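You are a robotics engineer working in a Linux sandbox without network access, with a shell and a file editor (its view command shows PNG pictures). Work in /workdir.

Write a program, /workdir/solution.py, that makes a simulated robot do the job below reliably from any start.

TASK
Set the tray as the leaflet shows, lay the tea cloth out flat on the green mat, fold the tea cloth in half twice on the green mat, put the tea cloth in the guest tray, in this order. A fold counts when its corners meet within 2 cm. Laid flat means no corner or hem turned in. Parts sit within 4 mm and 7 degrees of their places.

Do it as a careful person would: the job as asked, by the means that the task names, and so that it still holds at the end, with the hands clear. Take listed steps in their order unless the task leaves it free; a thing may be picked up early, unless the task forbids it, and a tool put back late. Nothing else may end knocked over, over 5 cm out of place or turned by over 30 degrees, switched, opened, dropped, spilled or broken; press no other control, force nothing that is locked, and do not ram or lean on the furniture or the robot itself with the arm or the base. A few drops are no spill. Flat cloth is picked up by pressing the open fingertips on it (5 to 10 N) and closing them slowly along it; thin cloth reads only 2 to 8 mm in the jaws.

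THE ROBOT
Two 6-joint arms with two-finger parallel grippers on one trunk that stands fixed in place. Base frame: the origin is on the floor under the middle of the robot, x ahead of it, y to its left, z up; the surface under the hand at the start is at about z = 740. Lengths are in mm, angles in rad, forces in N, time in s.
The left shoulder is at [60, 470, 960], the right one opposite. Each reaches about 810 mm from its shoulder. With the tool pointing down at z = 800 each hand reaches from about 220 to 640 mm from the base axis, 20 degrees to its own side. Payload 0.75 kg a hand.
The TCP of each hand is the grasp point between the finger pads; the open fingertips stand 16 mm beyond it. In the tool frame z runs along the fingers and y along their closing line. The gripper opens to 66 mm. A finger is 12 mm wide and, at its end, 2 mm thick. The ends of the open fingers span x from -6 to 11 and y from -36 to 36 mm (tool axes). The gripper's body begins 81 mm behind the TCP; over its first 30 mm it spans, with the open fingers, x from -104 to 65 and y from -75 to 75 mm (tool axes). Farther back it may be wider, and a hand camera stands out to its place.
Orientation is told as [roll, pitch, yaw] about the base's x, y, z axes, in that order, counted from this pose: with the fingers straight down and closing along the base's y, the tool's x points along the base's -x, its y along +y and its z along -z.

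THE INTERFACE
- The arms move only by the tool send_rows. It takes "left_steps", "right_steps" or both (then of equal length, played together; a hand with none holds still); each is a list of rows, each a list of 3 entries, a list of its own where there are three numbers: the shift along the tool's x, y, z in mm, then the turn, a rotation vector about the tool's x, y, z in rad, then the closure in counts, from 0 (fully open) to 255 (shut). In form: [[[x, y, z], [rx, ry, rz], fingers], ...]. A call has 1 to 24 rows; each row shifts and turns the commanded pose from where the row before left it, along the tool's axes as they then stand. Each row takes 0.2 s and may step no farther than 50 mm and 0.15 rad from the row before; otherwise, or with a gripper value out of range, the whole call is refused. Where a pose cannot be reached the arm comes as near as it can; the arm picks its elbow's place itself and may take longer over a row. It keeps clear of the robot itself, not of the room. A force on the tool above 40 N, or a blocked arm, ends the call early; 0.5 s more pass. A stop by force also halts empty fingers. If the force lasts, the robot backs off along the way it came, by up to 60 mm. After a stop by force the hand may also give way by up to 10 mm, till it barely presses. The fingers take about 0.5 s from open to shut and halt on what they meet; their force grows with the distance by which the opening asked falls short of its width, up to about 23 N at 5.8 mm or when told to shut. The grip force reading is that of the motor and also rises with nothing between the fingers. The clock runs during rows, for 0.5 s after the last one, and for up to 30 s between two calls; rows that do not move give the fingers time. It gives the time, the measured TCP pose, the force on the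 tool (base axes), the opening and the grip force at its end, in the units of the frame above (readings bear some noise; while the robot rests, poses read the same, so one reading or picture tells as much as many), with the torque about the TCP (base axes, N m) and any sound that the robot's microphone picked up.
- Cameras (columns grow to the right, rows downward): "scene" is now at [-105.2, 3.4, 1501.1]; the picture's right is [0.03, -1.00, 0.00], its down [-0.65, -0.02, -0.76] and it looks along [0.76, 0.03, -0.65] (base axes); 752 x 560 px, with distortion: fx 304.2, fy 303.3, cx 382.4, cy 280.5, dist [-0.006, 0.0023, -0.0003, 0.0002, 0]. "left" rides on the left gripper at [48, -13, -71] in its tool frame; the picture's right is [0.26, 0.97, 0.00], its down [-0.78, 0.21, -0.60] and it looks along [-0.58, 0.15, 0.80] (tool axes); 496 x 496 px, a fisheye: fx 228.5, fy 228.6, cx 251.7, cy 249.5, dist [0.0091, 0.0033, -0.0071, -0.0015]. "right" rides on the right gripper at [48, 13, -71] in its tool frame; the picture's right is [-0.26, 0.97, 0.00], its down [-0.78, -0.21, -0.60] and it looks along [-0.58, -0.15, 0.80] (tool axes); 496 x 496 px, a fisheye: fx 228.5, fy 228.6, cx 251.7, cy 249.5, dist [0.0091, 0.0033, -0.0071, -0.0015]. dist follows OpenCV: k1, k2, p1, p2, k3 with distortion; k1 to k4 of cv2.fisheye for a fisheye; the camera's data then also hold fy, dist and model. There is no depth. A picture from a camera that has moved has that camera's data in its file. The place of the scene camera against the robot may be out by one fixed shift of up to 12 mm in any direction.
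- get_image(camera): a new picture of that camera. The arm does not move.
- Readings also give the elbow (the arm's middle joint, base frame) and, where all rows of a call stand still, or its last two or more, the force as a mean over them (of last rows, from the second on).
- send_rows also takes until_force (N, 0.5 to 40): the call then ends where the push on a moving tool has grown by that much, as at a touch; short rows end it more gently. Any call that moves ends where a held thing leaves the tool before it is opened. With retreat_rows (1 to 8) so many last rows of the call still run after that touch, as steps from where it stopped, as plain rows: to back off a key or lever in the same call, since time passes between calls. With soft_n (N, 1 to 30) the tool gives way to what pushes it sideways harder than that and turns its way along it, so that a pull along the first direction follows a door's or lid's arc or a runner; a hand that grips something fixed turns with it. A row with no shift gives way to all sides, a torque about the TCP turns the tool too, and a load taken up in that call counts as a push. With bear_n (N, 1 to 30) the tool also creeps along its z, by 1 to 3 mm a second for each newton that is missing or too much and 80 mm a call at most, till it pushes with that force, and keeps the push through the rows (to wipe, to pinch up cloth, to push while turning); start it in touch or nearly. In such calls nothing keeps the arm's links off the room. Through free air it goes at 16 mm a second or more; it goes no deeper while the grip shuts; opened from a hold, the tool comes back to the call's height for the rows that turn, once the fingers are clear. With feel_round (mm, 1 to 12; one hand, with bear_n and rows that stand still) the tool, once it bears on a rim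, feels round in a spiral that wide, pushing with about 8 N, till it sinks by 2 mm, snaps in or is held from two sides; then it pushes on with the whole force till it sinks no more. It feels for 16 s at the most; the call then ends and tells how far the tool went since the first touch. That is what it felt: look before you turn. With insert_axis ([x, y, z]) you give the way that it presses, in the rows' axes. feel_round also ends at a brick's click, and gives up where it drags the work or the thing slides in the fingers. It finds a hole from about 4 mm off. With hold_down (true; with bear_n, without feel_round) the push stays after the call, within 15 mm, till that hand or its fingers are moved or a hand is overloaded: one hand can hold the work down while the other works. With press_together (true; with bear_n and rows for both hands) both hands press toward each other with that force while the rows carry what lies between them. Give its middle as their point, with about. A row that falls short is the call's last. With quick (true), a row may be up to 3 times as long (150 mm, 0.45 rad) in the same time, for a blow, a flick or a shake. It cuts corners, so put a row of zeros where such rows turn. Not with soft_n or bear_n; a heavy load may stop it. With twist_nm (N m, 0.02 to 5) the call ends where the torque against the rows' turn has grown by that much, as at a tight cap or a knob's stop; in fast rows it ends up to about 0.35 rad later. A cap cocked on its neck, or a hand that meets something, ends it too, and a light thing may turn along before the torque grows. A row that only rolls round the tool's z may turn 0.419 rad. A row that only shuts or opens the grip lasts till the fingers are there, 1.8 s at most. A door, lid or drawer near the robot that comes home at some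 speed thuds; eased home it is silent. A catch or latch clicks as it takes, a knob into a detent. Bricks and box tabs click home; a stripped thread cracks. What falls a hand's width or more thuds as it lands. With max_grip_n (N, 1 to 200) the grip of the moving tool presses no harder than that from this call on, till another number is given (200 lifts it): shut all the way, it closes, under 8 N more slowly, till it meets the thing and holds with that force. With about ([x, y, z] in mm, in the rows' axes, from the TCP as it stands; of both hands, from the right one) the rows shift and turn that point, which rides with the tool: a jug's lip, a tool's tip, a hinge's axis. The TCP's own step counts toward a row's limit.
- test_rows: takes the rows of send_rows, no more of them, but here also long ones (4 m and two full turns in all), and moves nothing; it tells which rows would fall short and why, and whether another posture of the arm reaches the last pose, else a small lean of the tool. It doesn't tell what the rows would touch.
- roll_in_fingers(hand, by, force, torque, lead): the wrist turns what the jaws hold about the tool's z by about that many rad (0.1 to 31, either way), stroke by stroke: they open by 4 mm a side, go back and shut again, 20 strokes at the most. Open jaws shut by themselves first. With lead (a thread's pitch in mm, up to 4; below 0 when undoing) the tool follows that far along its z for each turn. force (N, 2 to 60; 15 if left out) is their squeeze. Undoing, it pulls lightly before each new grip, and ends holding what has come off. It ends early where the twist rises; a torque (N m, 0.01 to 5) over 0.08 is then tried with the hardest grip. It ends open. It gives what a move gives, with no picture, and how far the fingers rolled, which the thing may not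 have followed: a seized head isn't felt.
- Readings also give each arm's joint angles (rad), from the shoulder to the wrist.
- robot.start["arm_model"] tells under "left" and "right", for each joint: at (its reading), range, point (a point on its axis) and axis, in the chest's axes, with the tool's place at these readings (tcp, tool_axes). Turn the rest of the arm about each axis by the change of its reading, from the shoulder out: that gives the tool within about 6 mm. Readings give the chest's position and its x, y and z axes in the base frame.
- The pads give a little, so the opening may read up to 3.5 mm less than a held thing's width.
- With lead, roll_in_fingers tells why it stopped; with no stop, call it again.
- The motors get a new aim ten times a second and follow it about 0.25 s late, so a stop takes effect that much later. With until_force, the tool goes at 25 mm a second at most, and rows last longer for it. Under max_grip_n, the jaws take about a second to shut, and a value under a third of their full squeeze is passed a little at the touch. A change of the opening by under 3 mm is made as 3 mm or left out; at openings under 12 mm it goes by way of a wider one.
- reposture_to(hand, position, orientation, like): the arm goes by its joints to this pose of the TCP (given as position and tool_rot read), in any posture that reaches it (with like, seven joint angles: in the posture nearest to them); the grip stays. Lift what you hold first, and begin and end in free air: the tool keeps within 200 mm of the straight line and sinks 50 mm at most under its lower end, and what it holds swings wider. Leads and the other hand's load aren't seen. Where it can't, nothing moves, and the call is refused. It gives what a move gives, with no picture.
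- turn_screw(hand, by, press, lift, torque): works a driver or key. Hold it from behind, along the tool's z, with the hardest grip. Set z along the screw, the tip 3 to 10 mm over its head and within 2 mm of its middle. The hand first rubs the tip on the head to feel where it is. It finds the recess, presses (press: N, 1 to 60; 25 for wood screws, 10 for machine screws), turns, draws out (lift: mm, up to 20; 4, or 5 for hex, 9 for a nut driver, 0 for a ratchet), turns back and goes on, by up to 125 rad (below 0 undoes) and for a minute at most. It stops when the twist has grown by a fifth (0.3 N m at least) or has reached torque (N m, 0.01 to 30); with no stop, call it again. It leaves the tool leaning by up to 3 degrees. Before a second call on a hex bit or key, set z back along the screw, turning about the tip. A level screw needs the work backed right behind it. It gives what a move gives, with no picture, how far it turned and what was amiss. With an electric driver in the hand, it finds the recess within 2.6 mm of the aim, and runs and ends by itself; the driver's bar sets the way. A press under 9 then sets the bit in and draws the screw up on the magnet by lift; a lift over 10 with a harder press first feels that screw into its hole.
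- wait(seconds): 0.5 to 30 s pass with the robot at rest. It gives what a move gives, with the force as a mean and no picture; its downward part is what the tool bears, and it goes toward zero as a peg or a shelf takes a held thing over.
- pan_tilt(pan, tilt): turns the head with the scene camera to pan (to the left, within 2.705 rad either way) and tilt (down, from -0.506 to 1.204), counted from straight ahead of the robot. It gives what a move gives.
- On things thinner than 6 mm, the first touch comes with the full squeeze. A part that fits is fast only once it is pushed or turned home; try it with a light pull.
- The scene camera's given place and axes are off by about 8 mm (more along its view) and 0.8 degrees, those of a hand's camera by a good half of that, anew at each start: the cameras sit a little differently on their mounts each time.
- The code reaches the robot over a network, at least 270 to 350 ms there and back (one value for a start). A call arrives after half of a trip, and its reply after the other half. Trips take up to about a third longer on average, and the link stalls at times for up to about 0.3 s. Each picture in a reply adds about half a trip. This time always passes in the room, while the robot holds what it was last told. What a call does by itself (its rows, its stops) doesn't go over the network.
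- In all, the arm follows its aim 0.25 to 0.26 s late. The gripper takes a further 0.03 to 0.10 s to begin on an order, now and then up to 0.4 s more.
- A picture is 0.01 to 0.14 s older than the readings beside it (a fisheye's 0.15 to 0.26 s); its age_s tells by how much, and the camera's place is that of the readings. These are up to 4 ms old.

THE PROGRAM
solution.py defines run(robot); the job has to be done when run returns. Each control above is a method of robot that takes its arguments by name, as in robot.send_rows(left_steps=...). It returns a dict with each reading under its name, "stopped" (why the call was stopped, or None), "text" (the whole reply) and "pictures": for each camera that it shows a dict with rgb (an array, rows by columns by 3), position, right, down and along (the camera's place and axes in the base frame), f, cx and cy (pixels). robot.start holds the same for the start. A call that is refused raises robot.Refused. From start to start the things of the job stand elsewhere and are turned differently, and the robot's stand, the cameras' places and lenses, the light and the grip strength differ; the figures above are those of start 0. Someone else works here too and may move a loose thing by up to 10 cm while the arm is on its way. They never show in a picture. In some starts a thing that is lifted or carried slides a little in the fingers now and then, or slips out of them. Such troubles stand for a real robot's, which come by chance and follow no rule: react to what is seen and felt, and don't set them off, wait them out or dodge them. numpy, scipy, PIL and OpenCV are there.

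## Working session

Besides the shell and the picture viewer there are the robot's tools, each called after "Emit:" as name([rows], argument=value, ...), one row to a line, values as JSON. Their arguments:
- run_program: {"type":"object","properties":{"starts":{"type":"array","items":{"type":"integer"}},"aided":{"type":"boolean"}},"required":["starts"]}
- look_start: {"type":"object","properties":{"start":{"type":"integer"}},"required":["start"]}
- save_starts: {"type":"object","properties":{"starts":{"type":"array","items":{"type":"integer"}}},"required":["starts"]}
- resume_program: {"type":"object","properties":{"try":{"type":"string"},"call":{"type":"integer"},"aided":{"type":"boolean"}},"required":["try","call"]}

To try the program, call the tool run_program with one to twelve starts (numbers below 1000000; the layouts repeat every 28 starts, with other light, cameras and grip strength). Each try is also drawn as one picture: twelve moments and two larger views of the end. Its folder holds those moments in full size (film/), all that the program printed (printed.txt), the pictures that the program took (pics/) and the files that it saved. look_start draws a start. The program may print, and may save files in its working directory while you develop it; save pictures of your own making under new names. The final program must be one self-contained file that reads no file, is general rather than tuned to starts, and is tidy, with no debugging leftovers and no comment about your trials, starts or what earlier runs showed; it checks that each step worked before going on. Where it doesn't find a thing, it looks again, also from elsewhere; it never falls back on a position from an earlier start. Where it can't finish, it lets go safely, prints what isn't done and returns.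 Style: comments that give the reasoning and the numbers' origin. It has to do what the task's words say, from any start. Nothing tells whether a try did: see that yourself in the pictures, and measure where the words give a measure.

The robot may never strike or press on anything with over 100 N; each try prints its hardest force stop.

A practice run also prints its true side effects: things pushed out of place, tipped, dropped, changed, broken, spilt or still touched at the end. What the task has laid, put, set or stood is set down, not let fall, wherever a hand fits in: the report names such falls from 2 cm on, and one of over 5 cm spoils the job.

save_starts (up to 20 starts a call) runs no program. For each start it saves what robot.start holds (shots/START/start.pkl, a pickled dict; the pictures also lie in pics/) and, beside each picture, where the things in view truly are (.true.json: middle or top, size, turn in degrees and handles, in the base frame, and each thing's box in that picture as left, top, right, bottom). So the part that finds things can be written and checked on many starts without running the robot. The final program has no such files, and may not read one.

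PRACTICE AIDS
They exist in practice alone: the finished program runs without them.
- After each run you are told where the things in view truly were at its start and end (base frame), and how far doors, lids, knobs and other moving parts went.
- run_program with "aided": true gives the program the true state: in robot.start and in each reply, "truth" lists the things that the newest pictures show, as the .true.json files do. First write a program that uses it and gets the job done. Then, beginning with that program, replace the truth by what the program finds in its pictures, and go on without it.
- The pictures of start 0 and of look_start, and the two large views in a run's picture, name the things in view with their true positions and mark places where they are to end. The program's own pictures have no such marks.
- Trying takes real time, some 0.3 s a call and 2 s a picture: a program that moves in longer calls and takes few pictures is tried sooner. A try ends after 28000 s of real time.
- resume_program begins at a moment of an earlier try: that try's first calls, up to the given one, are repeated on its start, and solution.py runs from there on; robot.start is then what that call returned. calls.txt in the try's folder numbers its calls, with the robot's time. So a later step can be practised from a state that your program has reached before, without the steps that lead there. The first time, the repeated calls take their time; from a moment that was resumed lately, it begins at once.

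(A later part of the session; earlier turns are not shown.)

View /workdir/v/all0.png

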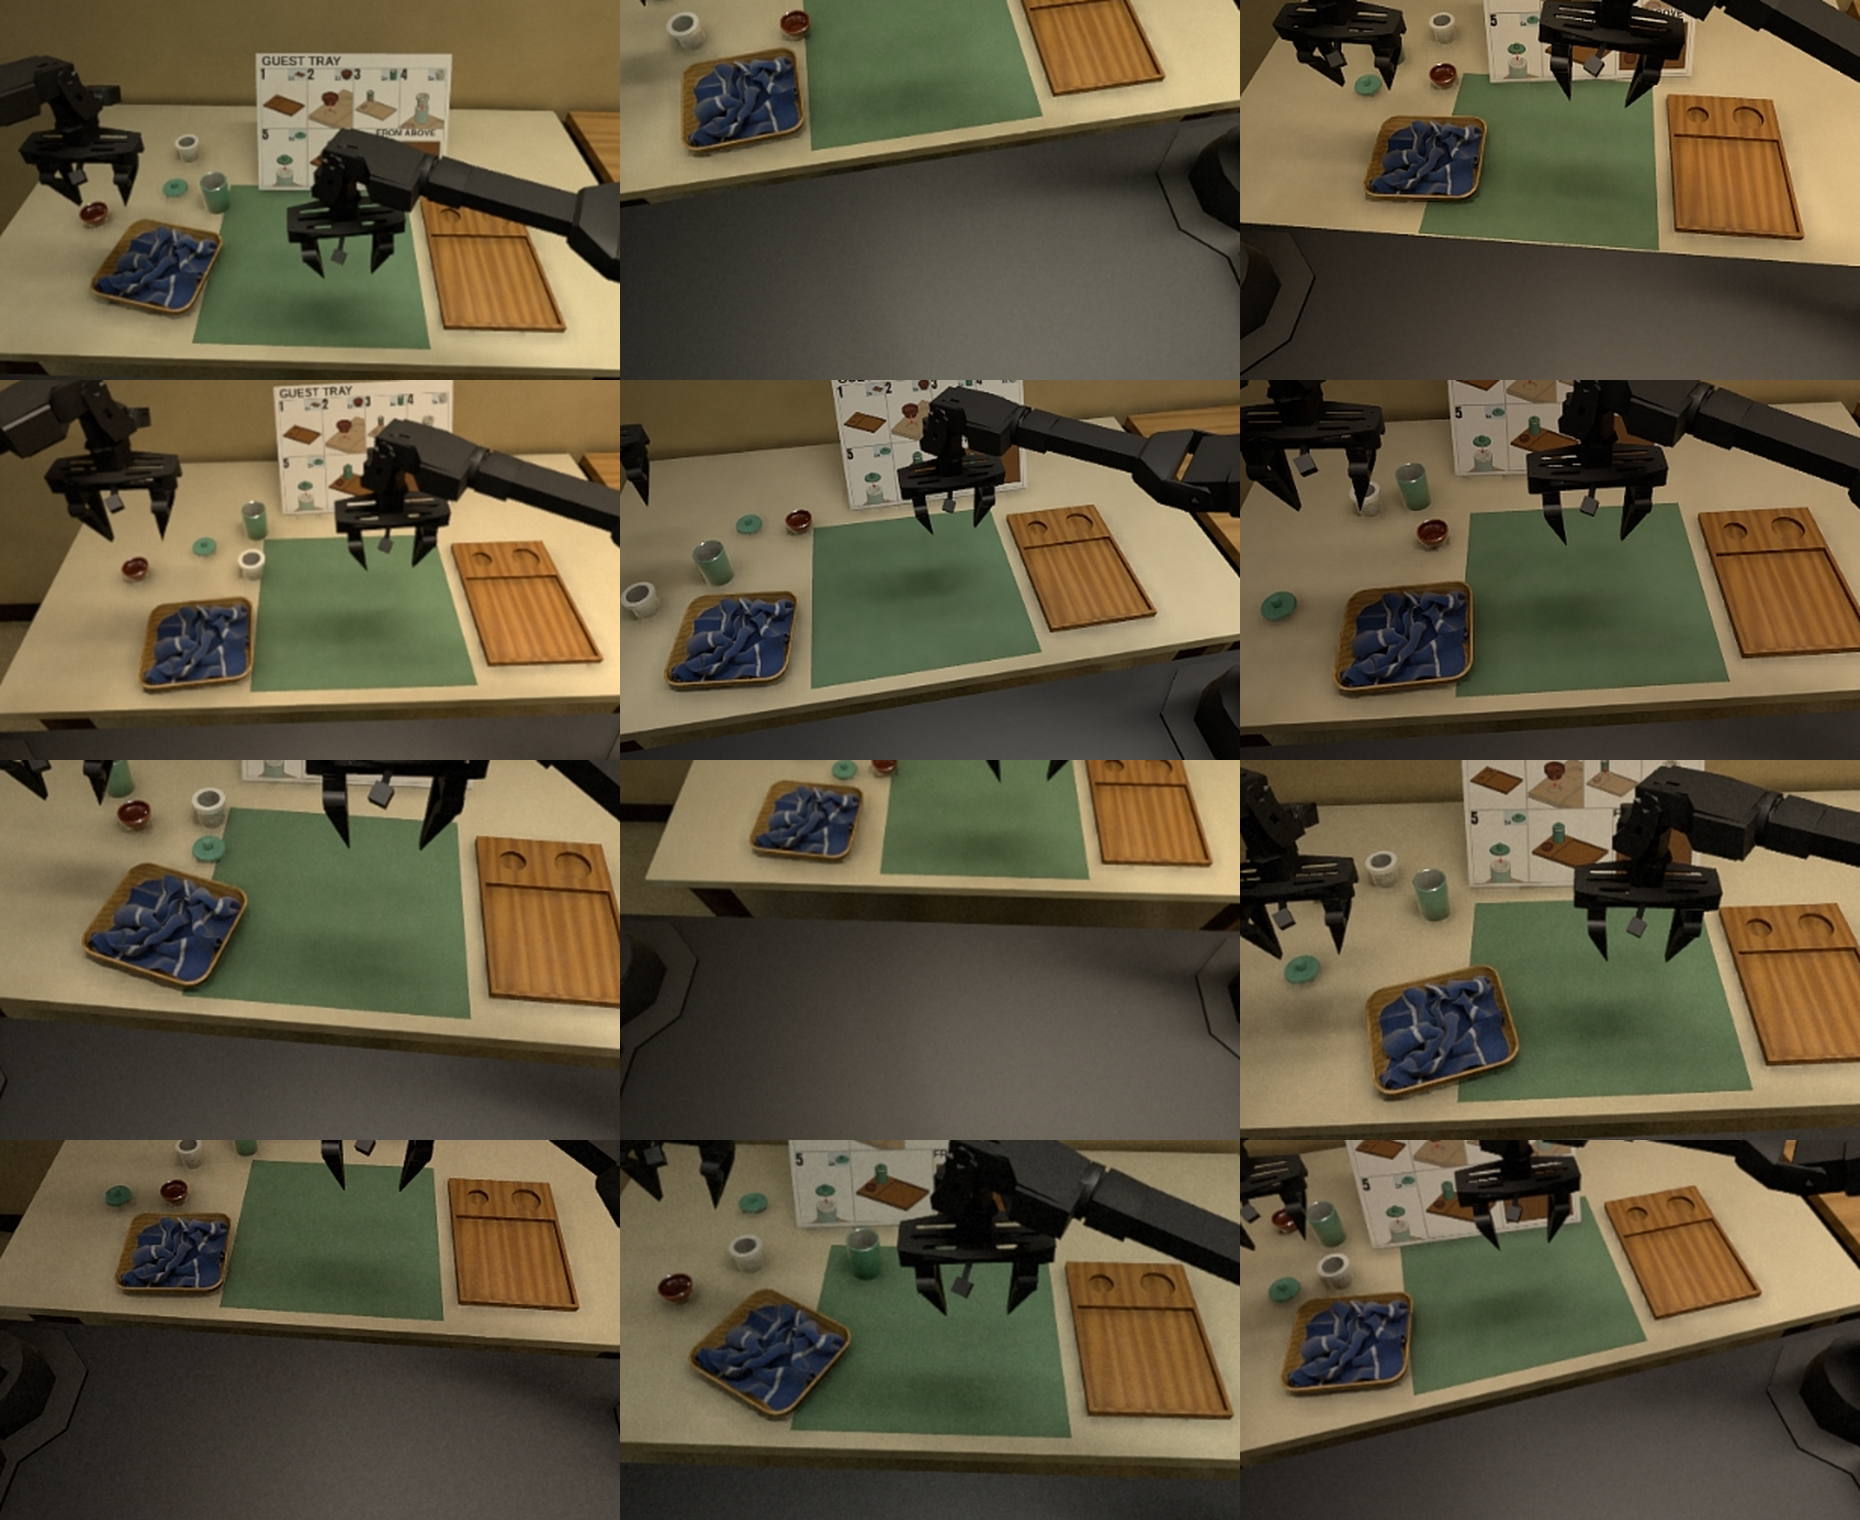

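View /workdir/v/all12.png

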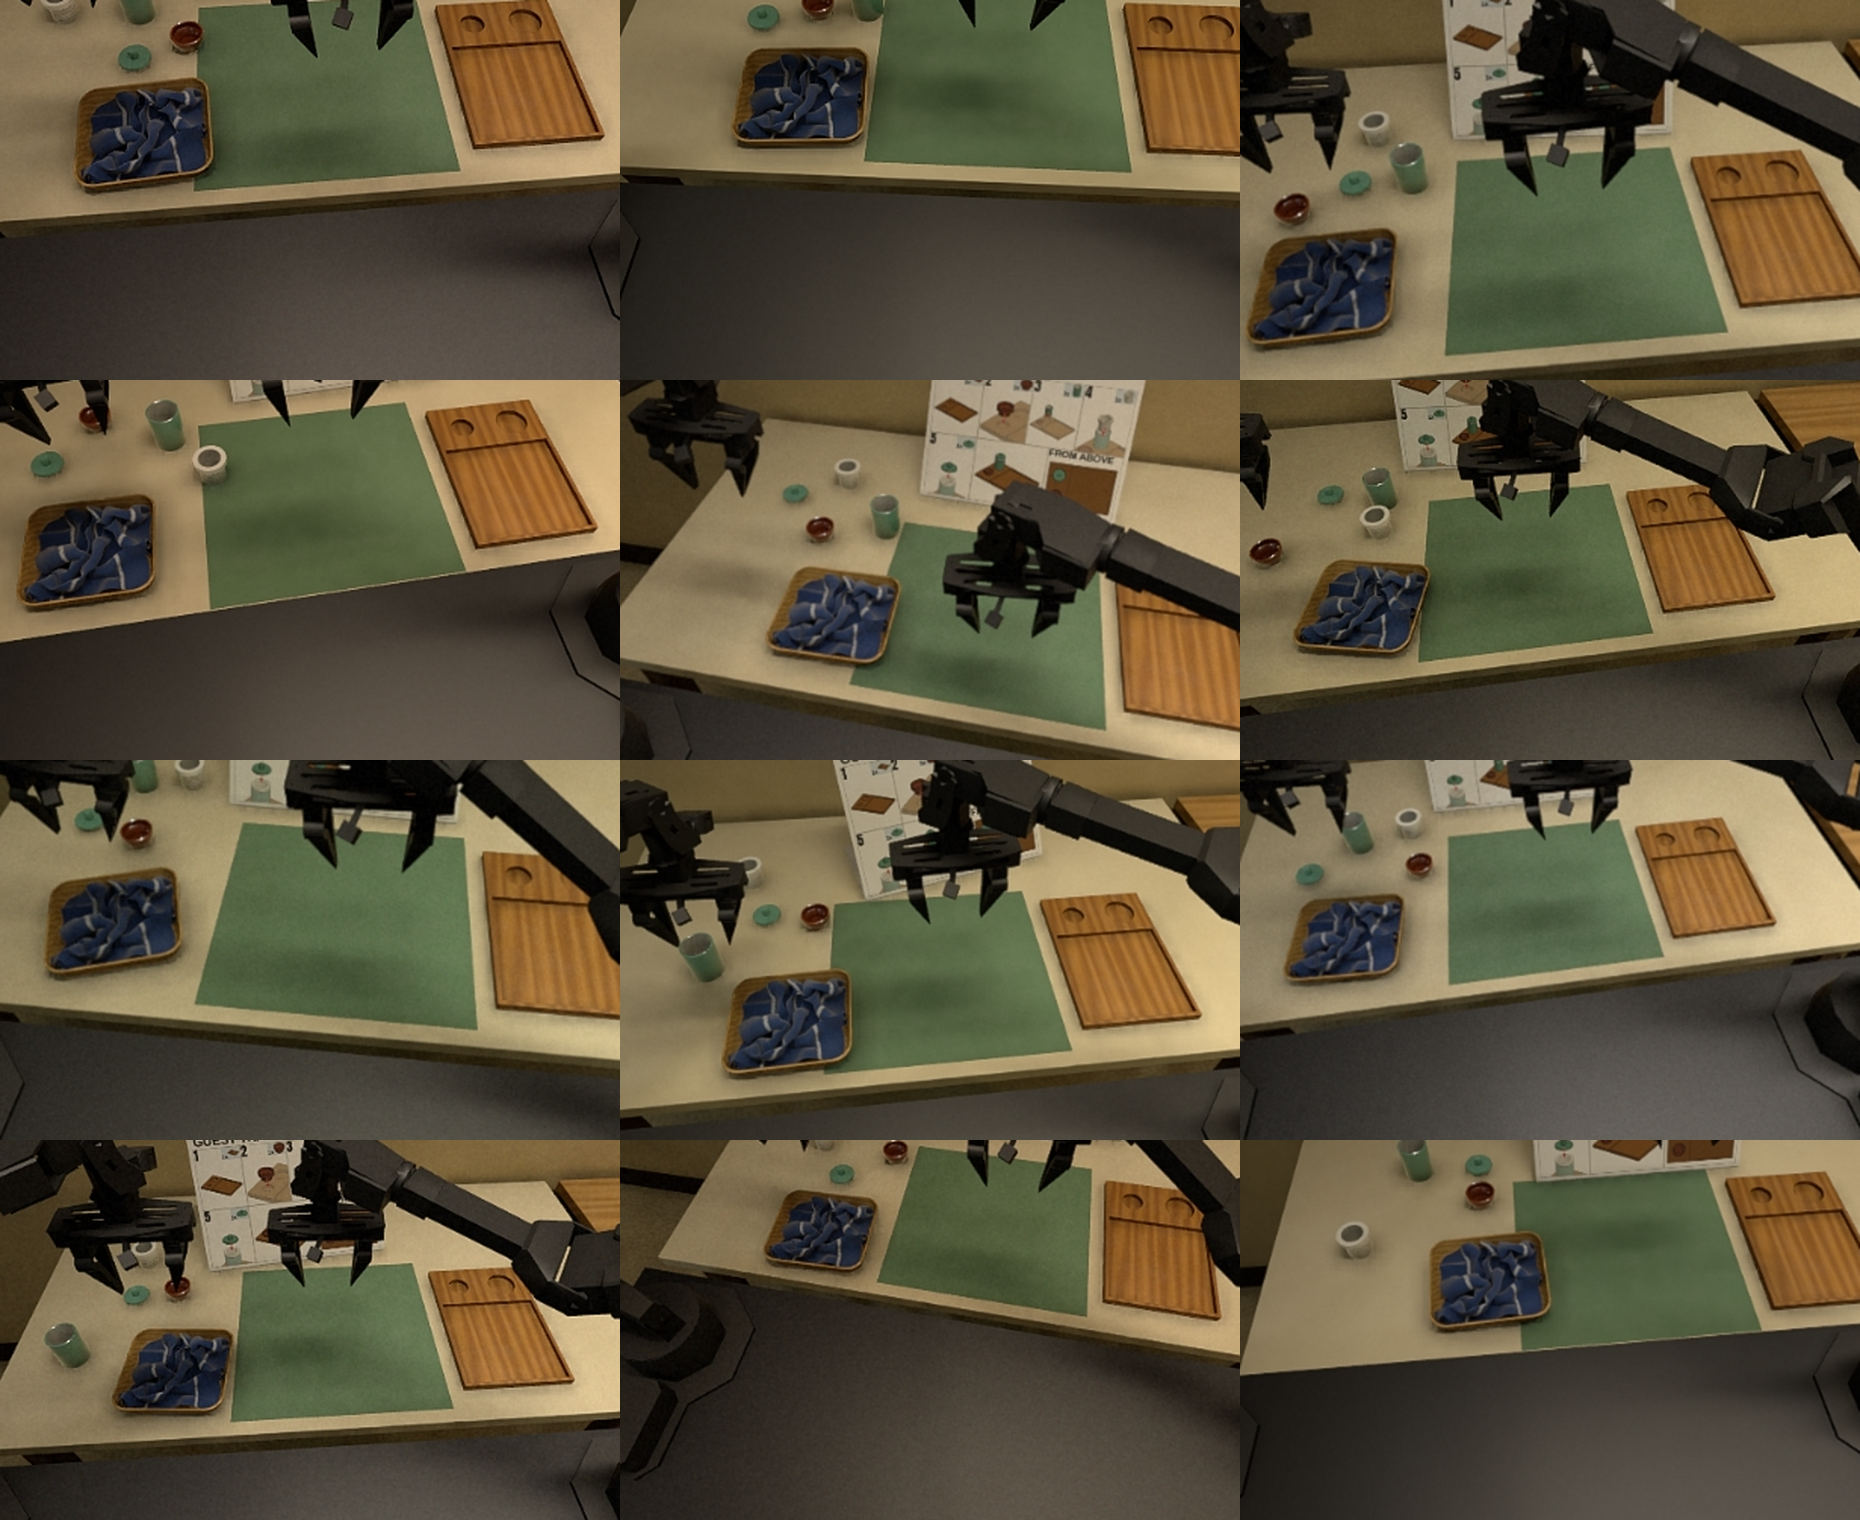

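```bash
cd /workdir; cat > lsall.py <<'E'
import json,pickle
for s in range(28):
    d=pickle.load(open(f'shots/{s}/start.pkl','rb'))
    T={}
    for c in ['scene','left','right']:
        for t in json.load(open(f'shots/{s}/pics/000_{c}.true.json'))['things']: T.setdefault(t['name'],t)
    def f(n,y=False):
        t=T.get(n)
        if not t: return '-'
        c=t.get('centre',t.get('top'))
        return '%d,%d'%(c[0],c[1])+(' %d'%t['yaw'] if y else '')
    print(s,'mat',f('green mat'),'tray',f('tray'),'bask',f('bamboo basket',1),'| bowl',f('drip bowl'),'mug',f('tea mug'),'inf',f('tea infuser'),'lid',f('mug lid'),'leaf',f('guest tray leaflet',1),'cam',d['scene']['position'].round(), d['scene']['f'],[n for n in T if n not in('green mat','tray','bamboo basket','drip bowl','tea mug','tea infuser','mug lid','guest tray leaflet','guest tray','tea cloth')])
E
python3 lsall.py; python3 -c "
import pickle
d=pickle.load(open('shots/0/start.pkl','rb'));print(d.keys())"
```

```text
dict_keys(['stopped', 'text', 'time', 'left_position', 'left_tool_rot', 'left_contact_force', 'left_ft_torque', 'left_grip_width', 'left_grasp_force', 'left_joint angles', 'left_elbow', 'right_position', 'right_tool_rot', 'right_contact_force', 'right_ft_torque', 'right_grip_width', 'right_grasp_force', 'right_joint angles', 'right_elbow', 'chest position', 'chest axes', 'head pan, tilt', 'pictures', 'arm_model'])Traceback (most recent call last):
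  File "/workdir/lsall.py", line 12, in <module>
    print(s,'mat',f('green mat'),'tray',f('tray'),'bask',f('bamboo basket',1),'| bowl',f('drip bowl'),'mug',f('tea mug'),'inf',f('tea infuser'),'lid',f('mug lid'),'leaf',f('guest tray leaflet',1),'cam',d['scene']['position'].round(), d['scene']['f'],[n for n in T if n not in('green mat','tray','bamboo basket','drip bowl','tea mug','tea infuser','mug lid','guest tray leaflet','guest tray','tea cloth')])
                                                                                                                                                                                                          ~^^^^^^^^^
KeyError: 'scene'
```

```bash
cd /workdir; sed -i "s/d\['scene'\]/d['pictures']['scene']/g" lsall.py; python3 lsall.py
```

```text
0 mat 465,30 tray 413,-300 bask 418,321 -102 | bowl 538,494 mug 589,247 inf 747,346 lid 633,352 leaf - cam [-105.    3. 1501.] 304.2 []
1 mat 465,-70 tray 413,-400 bask 386,236 -86 | bowl 536,140 mug 731,277 inf 547,336 lid 690,407 leaf - cam [-134.  -12. 1467.] 321.8 []
2 mat 415,80 tray 363,-250 bask 368,294 -87 | bowl 573,312 mug 638,443 inf 712,342 lid 548,469 leaf - cam [-121.    7. 1479.] 321.6 []
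3 mat 465,-70 tray 413,-400 bask 369,230 -85 | bowl 553,397 mug 676,148 inf 548,145 lid 628,264 leaf - cam [-108.   -2. 1496.] 302.3 []
4 mat 465,-70 tray 413,-400 bask 385,255 -96 | bowl 659,155 mug 549,310 inf 487,432 lid 682,267 leaf 794,-163 -89 cam [-112.  -16. 1492.] 313.9 []
5 mat 465,-70 tray 413,-400 bask 374,207 -87 | bowl 585,190 mug 694,234 inf 677,322 lid 451,430 leaf - cam [-112.   -6. 1491.] 366.6 []
6 mat 465,30 tray 413,-300 bask 383,272 -105 | bowl 599,381 mug 684,438 inf 620,255 lid 545,245 leaf - cam [-120.    8. 1480.] 395.6 []
7 mat 515,-70 tray 463,-400 bask - | bowl 593,142 mug 664,329 inf 692,202 lid 588,232 leaf - cam [-131.    2. 1468.] 292.1 []
8 mat 465,-70 tray 413,-400 bask 382,160 -75 | bowl 688,400 mug 639,197 inf 722,298 lid 509,395 leaf - cam [-111.   -5. 1491.] 393.4 []
9 mat 465,30 tray 413,-300 bask 378,328 -86 | bowl 526,368 mug 691,249 inf 639,360 lid 521,493 leaf - cam [-127.    6. 1472.] 306.7 []
10 mat 465,30 tray 413,-300 bask 401,279 -120 | bowl 519,467 mug 593,157 inf 598,364 lid 761,400 leaf - cam [-114.    2. 1487.] 382.1 []
11 mat 465,-70 tray 413,-400 bask 394,220 -99 | bowl 723,344 mug 667,259 inf 546,242 lid 548,343 leaf 690,-36 -94 cam [-122.  -22. 1480.] 331.0 []
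12 mat 465,-70 tray 413,-400 bask 373,202 -86 | bowl 565,144 mug 646,233 inf 653,365 lid 536,233 leaf - cam [-127.   -6. 1472.] 379.2 []
13 mat 465,-70 tray 413,-400 bask 379,234 -86 | bowl 574,242 mug 583,157 inf 699,277 lid 551,337 leaf - cam [-128.    2. 1471.] 364.6 []
14 mat 465,-70 tray 413,-400 bask 394,307 -87 | bowl 545,394 mug 604,204 inf 726,281 lid 609,306 leaf - cam [-110.   -7. 1494.] 378.0 []
15 mat 415,-120 tray 363,-450 bask 348,253 -90 | bowl 635,261 mug 575,130 inf 479,59 lid 546,344 leaf - cam [-125.  -14. 1475.] 351.3 []
16 mat 465,30 tray 413,-300 bask 390,286 -88 | bowl 581,385 mug 623,260 inf 754,381 lid 689,485 leaf - cam [-111.   17. 1493.] 338.9 []
17 mat 465,-20 tray 413,-350 bask 387,272 -102 | bowl 535,477 mug 664,272 inf 578,272 lid 695,392 leaf - cam [-115.  -13. 1487.] 316.8 []
18 mat 465,30 tray 413,-300 bask 399,380 -72 | bowl 587,402 mug 741,437 inf 753,345 lid 627,505 leaf - cam [-118.   10. 1482.] 391.3 []
19 mat 465,-70 tray 413,-400 bask 368,185 -88 | bowl 602,161 mug 501,351 inf 739,307 lid 628,263 leaf - cam [-110.  -10. 1493.] 330.8 []
20 mat 465,-70 tray 413,-400 bask 394,311 -93 | bowl 555,184 mug 654,319 inf 678,207 lid 576,417 leaf - cam [-121.  -12. 1479.] 300.5 []
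21 mat 465,-70 tray 413,-400 bask 380,235 -94 | bowl 590,265 mug 434,447 inf 701,355 lid 588,360 leaf - cam [-113.   -7. 1489.] 296.6 []
22 mat 465,30 tray 413,-300 bask 363,362 -88 | bowl 605,271 mug 740,322 inf 618,445 lid 527,377 leaf - cam [-131.   15. 1470.] 290.5 []
23 mat 415,-170 tray 363,-500 bask 356,79 -87 | bowl 554,92 mug 648,218 inf 456,314 lid 652,97 leaf 696,-227 -89 cam [-126.   -7. 1474.] 326.0 []
24 mat 465,-70 tray 413,-400 bask 383,172 -97 | bowl 728,397 mug 568,178 inf 677,295 lid 553,284 leaf - cam [-118.   -7. 1482.] 354.3 []
25 mat 415,-120 tray 363,-450 bask 348,158 -90 | bowl 509,240 mug 536,127 inf 650,199 lid 432,384 leaf 768,-175 -98 cam [-133.   -8. 1467.] 332.4 []
26 mat 465,-70 tray 413,-400 bask 367,235 -90 | bowl 605,430 mug 540,234 inf 593,332 lid 712,299 leaf - cam [-106.    5. 1499.] 334.3 []
27 mat 465,-70 tray 413,-400 bask 422,222 -107 | bowl 600,258 mug 645,146 inf 709,364 lid 606,349 leaf - cam [-116.  -25. 1489.] 295.6 []
```

```bash
cd /workdir; cat > lib0.py <<'E'
import numpy as np, cv2, pickle, time
from scipy.spatial.transform import Rotation as Rot
R0=np.diag([-1.,1,-1])
def rot(rpy): return Rot.from_euler('xyz',rpy).as_matrix()@R0
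def down(yaw=0,pitch=0,roll=0): return rot([roll,pitch,yaw])
LOG=[]
class Rig:
    def __init__(s,robot):
        s.r=robot; s.last=robot.start
        s.p={h:np.array(robot.start[h+'_position'],float) for h in('left','right')}
        s.R={h:rot(robot.start[h+'_tool_rot']) for h in('left','right')}
        s.g={'left':0,'right':0}
        LOG.append(('start',None,robot.start))
    def rec(s,name,arg,res):
        s.last=res; LOG.append((name,arg,res)); return res
    def rows(s,h,p,R,g,n):
        p0,Rc=s.p[h],s.R[h]; rv=Rot.from_matrix(Rc.T@R).as_rotvec()/n; d=(np.array(p)-p0)/n; out=[]
        for i in range(n):
            out.append([list(map(float,Rc.T@d)),list(map(float,rv)),int(g)]); Rc=Rc@Rot.from_rotvec(rv).as_matrix()
        return out
    def go(s,step=40,hold=0,opts={},**t):
        n=1
        for h,(p,R,g) in t.items():
            n=max(n,int(np.ceil(np.linalg.norm(np.array(p)-s.p[h])/step)),int(np.ceil(Rot.from_matrix(s.R[h].T@R).magnitude()/.14)))
        rows={h:s.rows(h,p,R,g,n)+[[[0,0,0],[0,0,0],int(g)]]*hold for h,(p,R,g) in t.items()}
        for i in range(0,n+hold,24):
            res=s.rec('rows',t,s.r.send_rows(**{h+'_steps':v[i:i+24] for h,v in rows.items()},**opts))
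        for h,(p,R,g) in t.items():
            s.p[h]=np.array(p,float); s.R[h]=R; s.g[h]=g
            print(len(LOG)-1,h,'cmd',np.round(p,1),'err',np.round(np.array(res[h+'_position'])-p,1),'roterr',np.round(np.degrees(Rot.from_matrix(rot(res[h+'_tool_rot'])@R.T).as_rotvec()),1),'F',res[h+'_contact_force'],'w',res[h+'_grip_width'],res['stopped'],list(res['pictures']),res['time'])
        return res
    def pic(s,c): return s.rec('pic',c,s.r.get_image(camera=c))
    def save(s): pickle.dump(LOG,open('log.pkl','wb'))
E
cat lib0.py > solution.py; cat >> solution.py <<'E'
def run(robot):
    g=Rig(robot)
    r=g.go(right=([300,-450,1000],down(),0),left=([300,620,1000],down(),0))
    print(r['text'])
    r=g.rec('pan',0,robot.pan_tilt(pan=0,tilt=0.85)); print(r['text'],list(r['pictures']))
    r=g.pic('scene'); print(r['text']); print(r.get('truth'))
    g.go(right=([450,-300,900],down(),0),left=([450,320,900],down(),0)); g.pic('right'); g.pic('left')
    g.go(right=([540,-300,820],down(),0),left=([600,320,900],down(),0)); g.pic('right'); g.pic('left')
    g.go(right=([500,-20,900],down(0.26,-0.95),0),left=([538,494,820],down(),0)); g.pic('right'); g.pic('left')
    g.go(right=([590,-70,860],down(0.26,-0.95),0),left=([633,352,830],down(),0)); g.pic('right'); g.pic('left')
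    g.go(right=([590,-70,930],down(0.26,-0.95),0),left=([589,247,860],down(),0)); g.pic('right'); g.pic('left')
    g.go(right=([560,30,930],down(0.26,-0.95),0),left=([700,346,860],down(0,-.4),0)); g.pic('right'); g.pic('left')
    g.go(right=([560,30,860],down(0.26,-0.95),0)); g.pic('right')
    for i in range(3):
        g.go(right=([560,30,860],down(0.26,-0.95),0))
    g.save()
E
```

```text
(no output)
```

Emit:
run_program(starts=[0], aided=true)

```text
start 0: the program ran to its end; ended at 28 s after 26 calls; force stops 0; side effects: none; picture: runs/003_start0/film.png
truly, at the start (base frame, mm): drip bowl middle [538.0, 494.0, 755.0], turned 112.0 degrees; tea mug middle [589.0, 247.0, 777.0], turned 169.0 degrees; tea infuser middle [747.0, 346.0, 764.0], turned 168.0 degrees; mug lid middle [633.0, 352.0, 754.0], turned -1.0 degrees; tea cloth middle [417.0, 321.0, 760.0], its own corners [[359.0, 416.0, 750.0], [331.0, 248.0, 749.0], [463.0, 222.0, 745.0], [513.0, 392.0, 745.0]], 32% lying open; green mat top [465.0, 30.0, 740.0], turned -90.0 degrees; tray top [413.0, -300.0, 746.0], turned -90.0 degrees; bamboo basket middle [418.0, 321.0, 755.0], turned -102.0 degrees; guest tray middle [460.0, -300.0, 748.0], turned 180.0 degrees
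truly, at the end (base frame, mm): drip bowl middle [538.0, 494.0, 755.0], turned 112.0 degrees; tea mug middle [583.0, 228.0, 777.0], turned 159.0 degrees; tea infuser middle [747.0, 346.0, 764.0], turned 168.0 degrees; mug lid middle [633.0, 352.0, 754.0], turned -1.0 degrees; tea cloth middle [417.0, 321.0, 760.0], its own corners [[359.0, 416.0, 750.0], [331.0, 248.0, 749.0], [463.0, 222.0, 745.0], [513.0, 392.0, 745.0]], 32% lying open; green mat top [465.0, 30.0, 740.0], turned -90.0 degrees; tray top [413.0, -300.0, 746.0], turned -90.0 degrees; guest tray leaflet middle [737.0, -46.0, 873.0], turned -89.0 degrees; bamboo basket middle [418.0, 321.0, 755.0], turned -102.0 degrees; guest tray middle [460.0, -300.0, 748.0], turned 180.0 degrees
321.0, 760.0], 'corners': [[331.0, 248.0, 749.0], [478.0, 221.0, 745.0], [513.0, 392.0, 745.0], [363.0, 422.0, 763.0]], 'top_z': 791.0, 'own_corners': [[359.0, 416.0, 750.0], [331.0, 248.0, 749.0], [463.0, 222.0, 745.0], [513.0, 392.0, 745.0]], 'lies_open': 0.32}, {'name': 'green mat', 'top': [465.0, 30.0, 740.0], 'size': [400.0, 380.0], 'yaw': -90.0}, {'name': 'tray', 'top': [413.0, -300.0, 746.0], 'size': [190.0, 190.0], 'yaw': -90.0}, {'name': 'guest tray', 'centre': [460.0, -300.0, 748.0], 'size': [300.0, 206.0, 16.0], 'yaw': 180.0, 'tilt': 0, 'foot_top_z': [740.0, 756.0]}, {'name': 'bamboo basket', 'centre': [418.0, 321.0, 755.0], 'size': [200.0, 180.0, 30.0], 'yaw': -102.0, 'tilt': 0, 'foot_top_z': [740.0, 770.0]}]
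4 right cmd [ 450 -300  900] err [-3.2 -2.5  0.5] roterr [ 0.8  0.4 -0. ] F [-2.0, -2.0, -0.5] w 66.0 None [] 7.5
4 left cmd [450 320 900] err [-5.   0.6 -2.4] roterr [ 0.1  0.5 -0.1] F [-2.1, 1.1, 0.4] w 66.0 None [] 7.5
7 right cmd [ 540 -300  820] err [-3.7  0.5  1.4] roterr [ 0.8  0.2 -0.1] F [-2.6, -1.7, 0.3] w 66.0 None [] 10.2
7 left cmd [600 320 900] err [-1.8  0.6 -1.9] roterr [-0.   0.4  0.2] F [-3.7, 1.2, 0.3] w 66.0 None [] 10.2
10 right cmd [500 -20 900] err [-4.2  0.6  1. ] roterr [0.4 0.6 0.2] F [-1.9, -2.8, 0.6] w 66.0 None [] 13.6
10 left cmd [538 494 820] err [ -2.4  -0.9 -10.2] roterr [-0.3  1.6  0.2] F [4.2, 0.4, -1.9] w 66.0 None [] 13.6
13 right cmd [590 -70 860] err [-1.9 -1.1  0.6] roterr [ 0.2  0.3 -0.5] F [-3.1, -2.2, 1.7] w 66.0 None [] 16.4
13 left cmd [633 352 830] err [-1.  -1.5 -1.4] roterr [-0.1  0.5 -0.3] F [-4.0, 1.1, 0.1] w 66.0 None [] 16.4
16 right cmd [590 -70 930] err [ -3.   -1.  -21.1] roterr [-0.9  1.6 -0.2] F [-0.3, -0.5, -1.6] w 66.0 None [] 19.1
16 left cmd [589 247 860] err [ -1.7  -0.7 -16.2] roterr [ 0.6  1.5 -0.2] F [5.6, -2.0, -0.4] w 66.0 None [] 19.1
19 right cmd [560  30 930] err [-1.5  0.3  1.3] roterr [0.1 0.2 0. ] F [-4.0, -3.5, 0.6] w 66.0 None [] 21.8
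19 left cmd [700 346 860] err [-2.4  3.3 -3.9] roterr [-0.3  1.2  0.3] F [-4.2, 1.1, 1.3] w 66.0 None [] 21.8
22 right cmd [560  30 860] err [1.  3.7 7.5] roterr [ 0.6 -0.  -0.4] F [-0.2, -0.1, 0.2] w 66.0 None [] 24.0
24 right cmd [560  30 860] err [1.1 3.7 7. ] roterr [ 0.5 -0.  -0.2] F [0.3, 0.6, 0.9] w 66.0 None [] 25.6
25 right cmd [560  30 860] err [1.  3.5 6.6] roterr [ 0.5 -0.1 -0.3] F [0.6, 0.4, 0.8] w 66.0 None [] 26.7
26 right cmd [560  30 860] err [1.  3.4 6.3] roterr [ 0.5 -0.1 -0.3] F [0.3, -0.2, 0.9] w 66.0 None [] 27.7
```

```bash
cd /workdir; ls runs/003_start0 runs/003_start0/*/ | head -80; cat runs/003_start0/calls.txt | head -30; head -c 3000 runs/003_start0/printed.txt
```

```text
runs/003_start0:
calls.txt
film
film.png
log.pkl
pics
printed.txt
solution.py

runs/003_start0/film/:
00_0s.png
01_5s.png
02_5s.png
03_10s.png
04_10s.png
05_16s.png
06_16s.png
07_22s.png
08_22s.png
09_28s.png
10_28s.png
11_28s.png

runs/003_start0/pics/:
000_left.json
000_left.png
000_right.json
000_right.png
000_scene.json
000_scene.png
003_scene.json
003_scene.png
005_right.json
005_right.png
006_left.json
006_left.png
009_right.json
009_right.png
010_left.json
010_left.png
012_right.json
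012_right.png
013_left.json
013_left.png
016_right.json
016_right.png
017_left.json
017_left.png
019_right.json
019_right.png
020_left.json
020_left.png
023_right.json
023_right.png
024_left.json
024_left.png
026_right.json
026_right.png
1 2.9 s send_rows
2 4.4 s pan_tilt
3 4.7 s get_image
4 7.5 s send_rows
5 7.8 s get_image
6 8.3 s get_image
7 10.2 s send_rows
8 10.5 s get_image
9 11.0 s get_image
10 13.6 s send_rows
11 13.9 s get_image
12 14.4 s get_image
13 16.4 s send_rows
14 16.8 s get_image
15 17.3 s get_image
16 19.1 s send_rows
17 19.5 s get_image
18 20.0 s get_image
19 21.8 s send_rows
20 22.2 s get_image
21 22.7 s get_image
22 24.0 s send_rows
23 24.4 s get_image
24 25.6 s send_rows
25 26.7 s send_rows
26 27.7 s send_rows
1 right cmd [ 300 -450 1000] err [ 1.1  0.  -2.9] roterr [ 0.7 -0.1 -0.2] F [1.1, -0.3, 0.2] w 66.0 None [] 2.9
1 left cmd [ 300  620 1000] err [-3.4 -2.3 -2.7] roterr [-0.7  0.5  0. ] F [-1.7, -0.7, -0.4] w 66.0 None [] 2.9
time: 2.9
left_position: [296.6, 617.7, 997.3]
left_tool_rot: [-0.012, 0.009, 0.0]
left_contact_force: [-1.7, -0.7, -0.4]
left_ft_torque: [-0.05, 0.12, -0.01]
left_grip_width: 66.0
left_grasp_force: 0.1
left_joint angles: [-0.562, -0.229, 0.0, 2.032, 0.005, 1.354, -0.564]
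left_elbow: [51.2, 465.0, 1266.3]
right_position: [301.1, -450.0, 997.1]
right_tool_rot: [0.012, -0.002, -0.004]
right_contact_force: [1.1, -0.3, 0.2]
right_ft_torque: [-0.01, -0.08, 0.0]
right_grip_width: 66.0
right_grasp_force: 0.1
right_joint angles: [0.073, -0.365, 0.0, 2.152, 0.012, 1.353, 0.075]
right_elbow: [9.1, -474.1, 1262.0]
left joints allow a turn about the tool's z of: [2.443, -3.491]
right joints allow a turn about the tool's z of: [2.967, -2.967]
chest position: [0.1, -0.0, 959.9]
chest axes: [[1.0, 0.0, 0.0], [0.0, 1.0, 0.0], [0.0, 0.0, 1.0]]
head pan, tilt: [0.033, 0.705]
time: 4.4
left_position: [297.1, 617.9, 997.9]
left_tool_rot: [-0.012, 0.007, -0.002]
left_contact_force: [-1.5, -1.4, 0.3]
left_ft_torque: [-0.03, 0.01, -0.01]
left_grip_width: 66.0
left_grasp_force: 0.0
left_joint angles: [-0.562, -0.229, 0.0, 2.028, 0.005, 1.354, -0.565]
left_elbow: [51.2, 465.0, 1266.3]
right_position: [300.8, -449.9, 997.0]
right_tool_rot: [0.012, 0.0, -0.004]
right_contact_force: [1.9, 0.5, -0.5]
right_ft_torque: [-0.03, -0.06, -0.01]
right_grip_width: 66.0
right_grasp_force: 0.1
right_joint angles: [0.073, -0.365, 0.0, 2.154, 0.012, 1.353, 0.073]
right_elbow: [9.0, -474.1, 1261.0]
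chest position: [0.1, -0.0, 959.9]
chest axes: [[1.0, 0.0, 0.0], [0.0, 1.0, 0.0], [0.0, 0.0, 1.0]]
head pan, tilt: [-0.002, 0.852] []
taken
[{'name': 'drip bowl', 'centre': [538.0, 494.0, 755.0], 'size': [56.0, 55.0, 30.0], 'yaw': 112.0, 'tilt': 0, 'foot_top_z': [740.0, 770.0]}, {'name': 'tea mug', 'centre': [589.0, 247.0, 777.0], 'size': [56.0, 56.0, 74.0], 'yaw': 169.0, 'tilt': 0, 'foot_top_z': [740.0, 814.0]}, {'name': 'tea infuser', 'centre': [747.0, 346.0, 764.0], 'size': [56.0, 56.0, 49.0], 'yaw': 168.0, 'tilt': 0, 'foot_top_z': [740.0, 789.0]}, {'name': 'mug lid', 'centre': [633.0, 352.0, 754.0], 'size': [56.0, 56.0, 28.0], 'yaw': -1.0, 'tilt': 0, 'foot_top_z': [740.0, 768.0]}, {'name': 'tea cloth', 'centre': [417.0, 321.0, 760.0], 'corners': [[331.0, 248.0, 749.0], [478.0, 221.0, 745.0], [513.0, 392.0, 745.0], [363.0, 422.0, 763.0]], 'top_z': 791.0, 'own_corners': [[359.0, 416.0, 750.0], [331.0, 248.0, 749.0], [463.0, 222.0, 745.0], [513.0, 392.0, 745.0]], 'lies_open': 0.32}, {'name': 'green mat', 'top': [465.0, 30.0, 740.0], 'size': [400.0, 380.0], 'yaw': -90.0}, {'name': 'tray', 'top': [413.0, -300.0, 746.0], 'size': [190.0, 190.0], 'yaw': -90.0}, {'name': 'guest tray', 'centre': [460.0, -300.0, 748.0], 'size': [300.0, 206.0, 16.0], 'yaw': 180.0, 'tilt': 0, 'foot
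```

View /workdir/runs/003_start0/film.png

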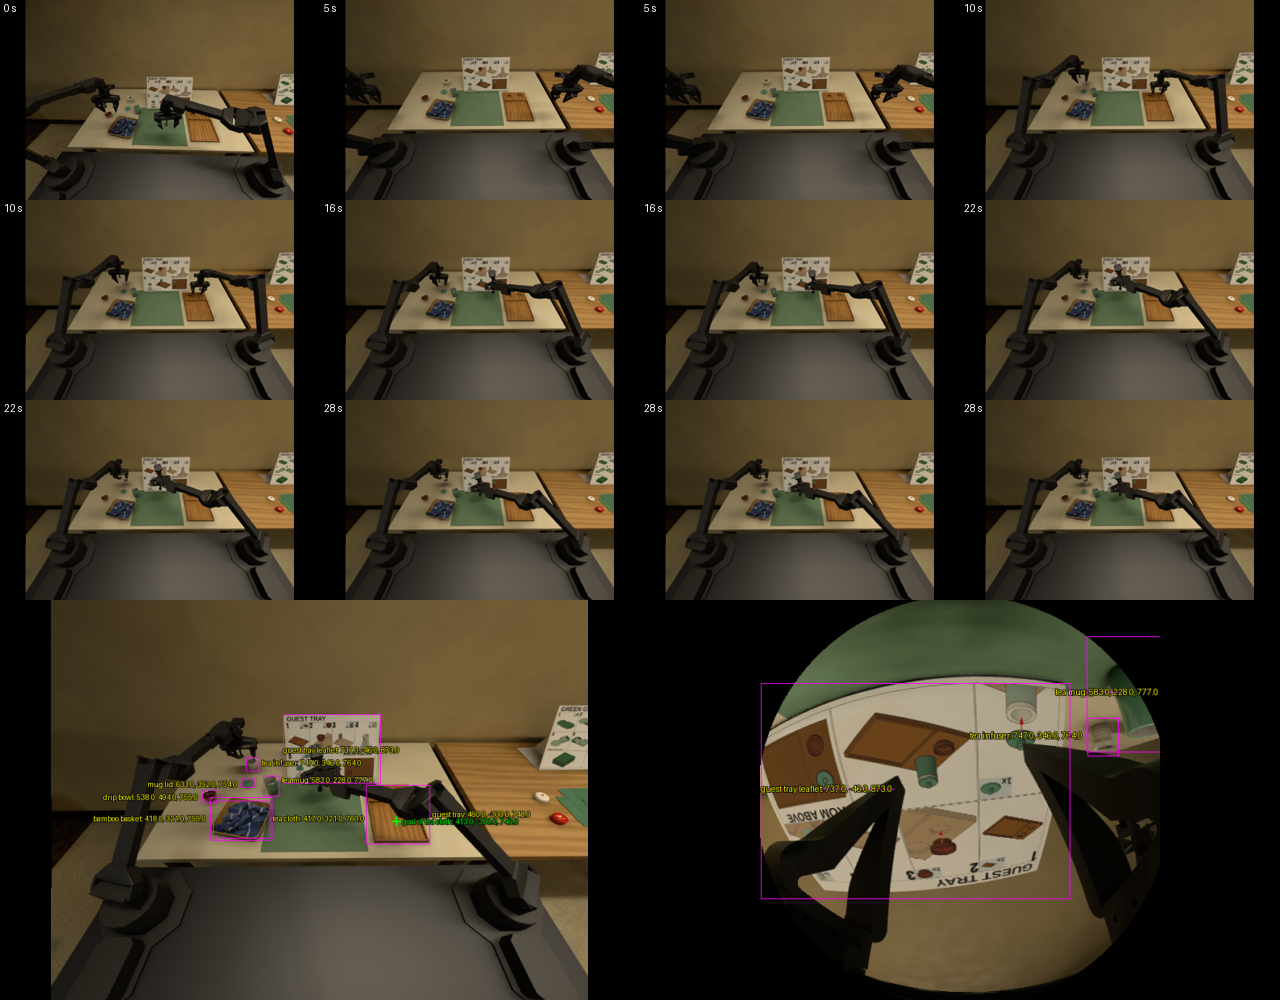

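```bash
cd /workdir; cat > tools.py <<'E'
import numpy as np, cv2, pickle, glob, json
from PIL import Image
def load(run):
    return pickle.load(open(glob.glob(f'/workdir/runs/{run}*/log.pkl')[0],'rb'))
def project(c,P):
    P=np.asarray(P,float)-c['position']
    x,y,z=P@c['right'],P@c['down'],P@c['along']; k=c['dist']
    if c['model']=='fisheye':
        r=np.hypot(x,y)+1e-9; t=np.arctan2(r,z); t2=t*t
        s=t*(1+t2*(k[0]+t2*(k[1]+t2*(k[2]+t2*k[3]))))/r; u,v=x*s,y*s
    else:
        a,b=x/z,y/z; r2=a*a+b*b; s=1+r2*(k[0]+r2*(k[1]+r2*k[4]))
        u=a*s+2*k[2]*a*b+k[3]*(r2+2*a*a); v=b*s+k[2]*(r2+2*b*b)+2*k[3]*a*b
    return np.stack([c['cx']+c['f']*u,c['cy']+c['fy']*v],-1)
def plane(c,o,ex,ey,w,h,interp=cv2.INTER_CUBIC):
    i,j=np.meshgrid(np.arange(w)-w/2,np.arange(h)-h/2)
    uv=project(c,np.array(o)+i[...,None]*np.array(ex)+j[...,None]*np.array(ey)).astype(np.float32)
    return cv2.remap(c['rgb'],uv[...,0],uv[...,1],interp)
def lookat(c,P,span=100,n=400):
    d=np.array(P)-c['position']; d/=np.linalg.norm(d); ex=np.cross(d,[0,0,1.]); ex/=np.linalg.norm(ex); ey=np.cross(d,ex)
    return plane(c,P,ex*span/n,ey*span/n,n,n)
def sheet(ims,cols,name):
    h=max(i.shape[0] for i in ims); w=max(i.shape[1] for i in ims); rows=-(-len(ims)//cols)
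    W=np.zeros((rows*h,cols*w,3),np.uint8)
    for k,i in enumerate(ims):
        if i.ndim==2: i=np.dstack([i]*3)
        W[k//cols*h:k//cols*h+i.shape[0],k%cols*w:k%cols*w+i.shape[1]]=i
    Image.fromarray(W).save('/workdir/v/'+name+'.png')
E
python3 -c "
from tools import *
L=load('003')
ims=[plane(L[i][2]['pictures']['right'],[690,-46,873],[0,-.6,0],[-.2,0,-.6],800,520) for i in (11,14,17,20)]
sheet(ims,2,'a')
ims=[]
for i,P in ((12,[538,494,755]),(15,[633,352,755]),(18,[583,228,777]),(21,[747,346,764]),(15,[747,346,764]),(9,[633,352,755])):
    ims.append(lookat(L[i][2]['pictures']['left'],P,110))
ims.append(lookat(L[20][2]['pictures']['right'],[583,228,777],110))
ims.append(lookat(L[8][2]['pictures']['right'],[560,-300,756],220))
sheet(ims,4,'b')
"
```

```text
(no output)
```

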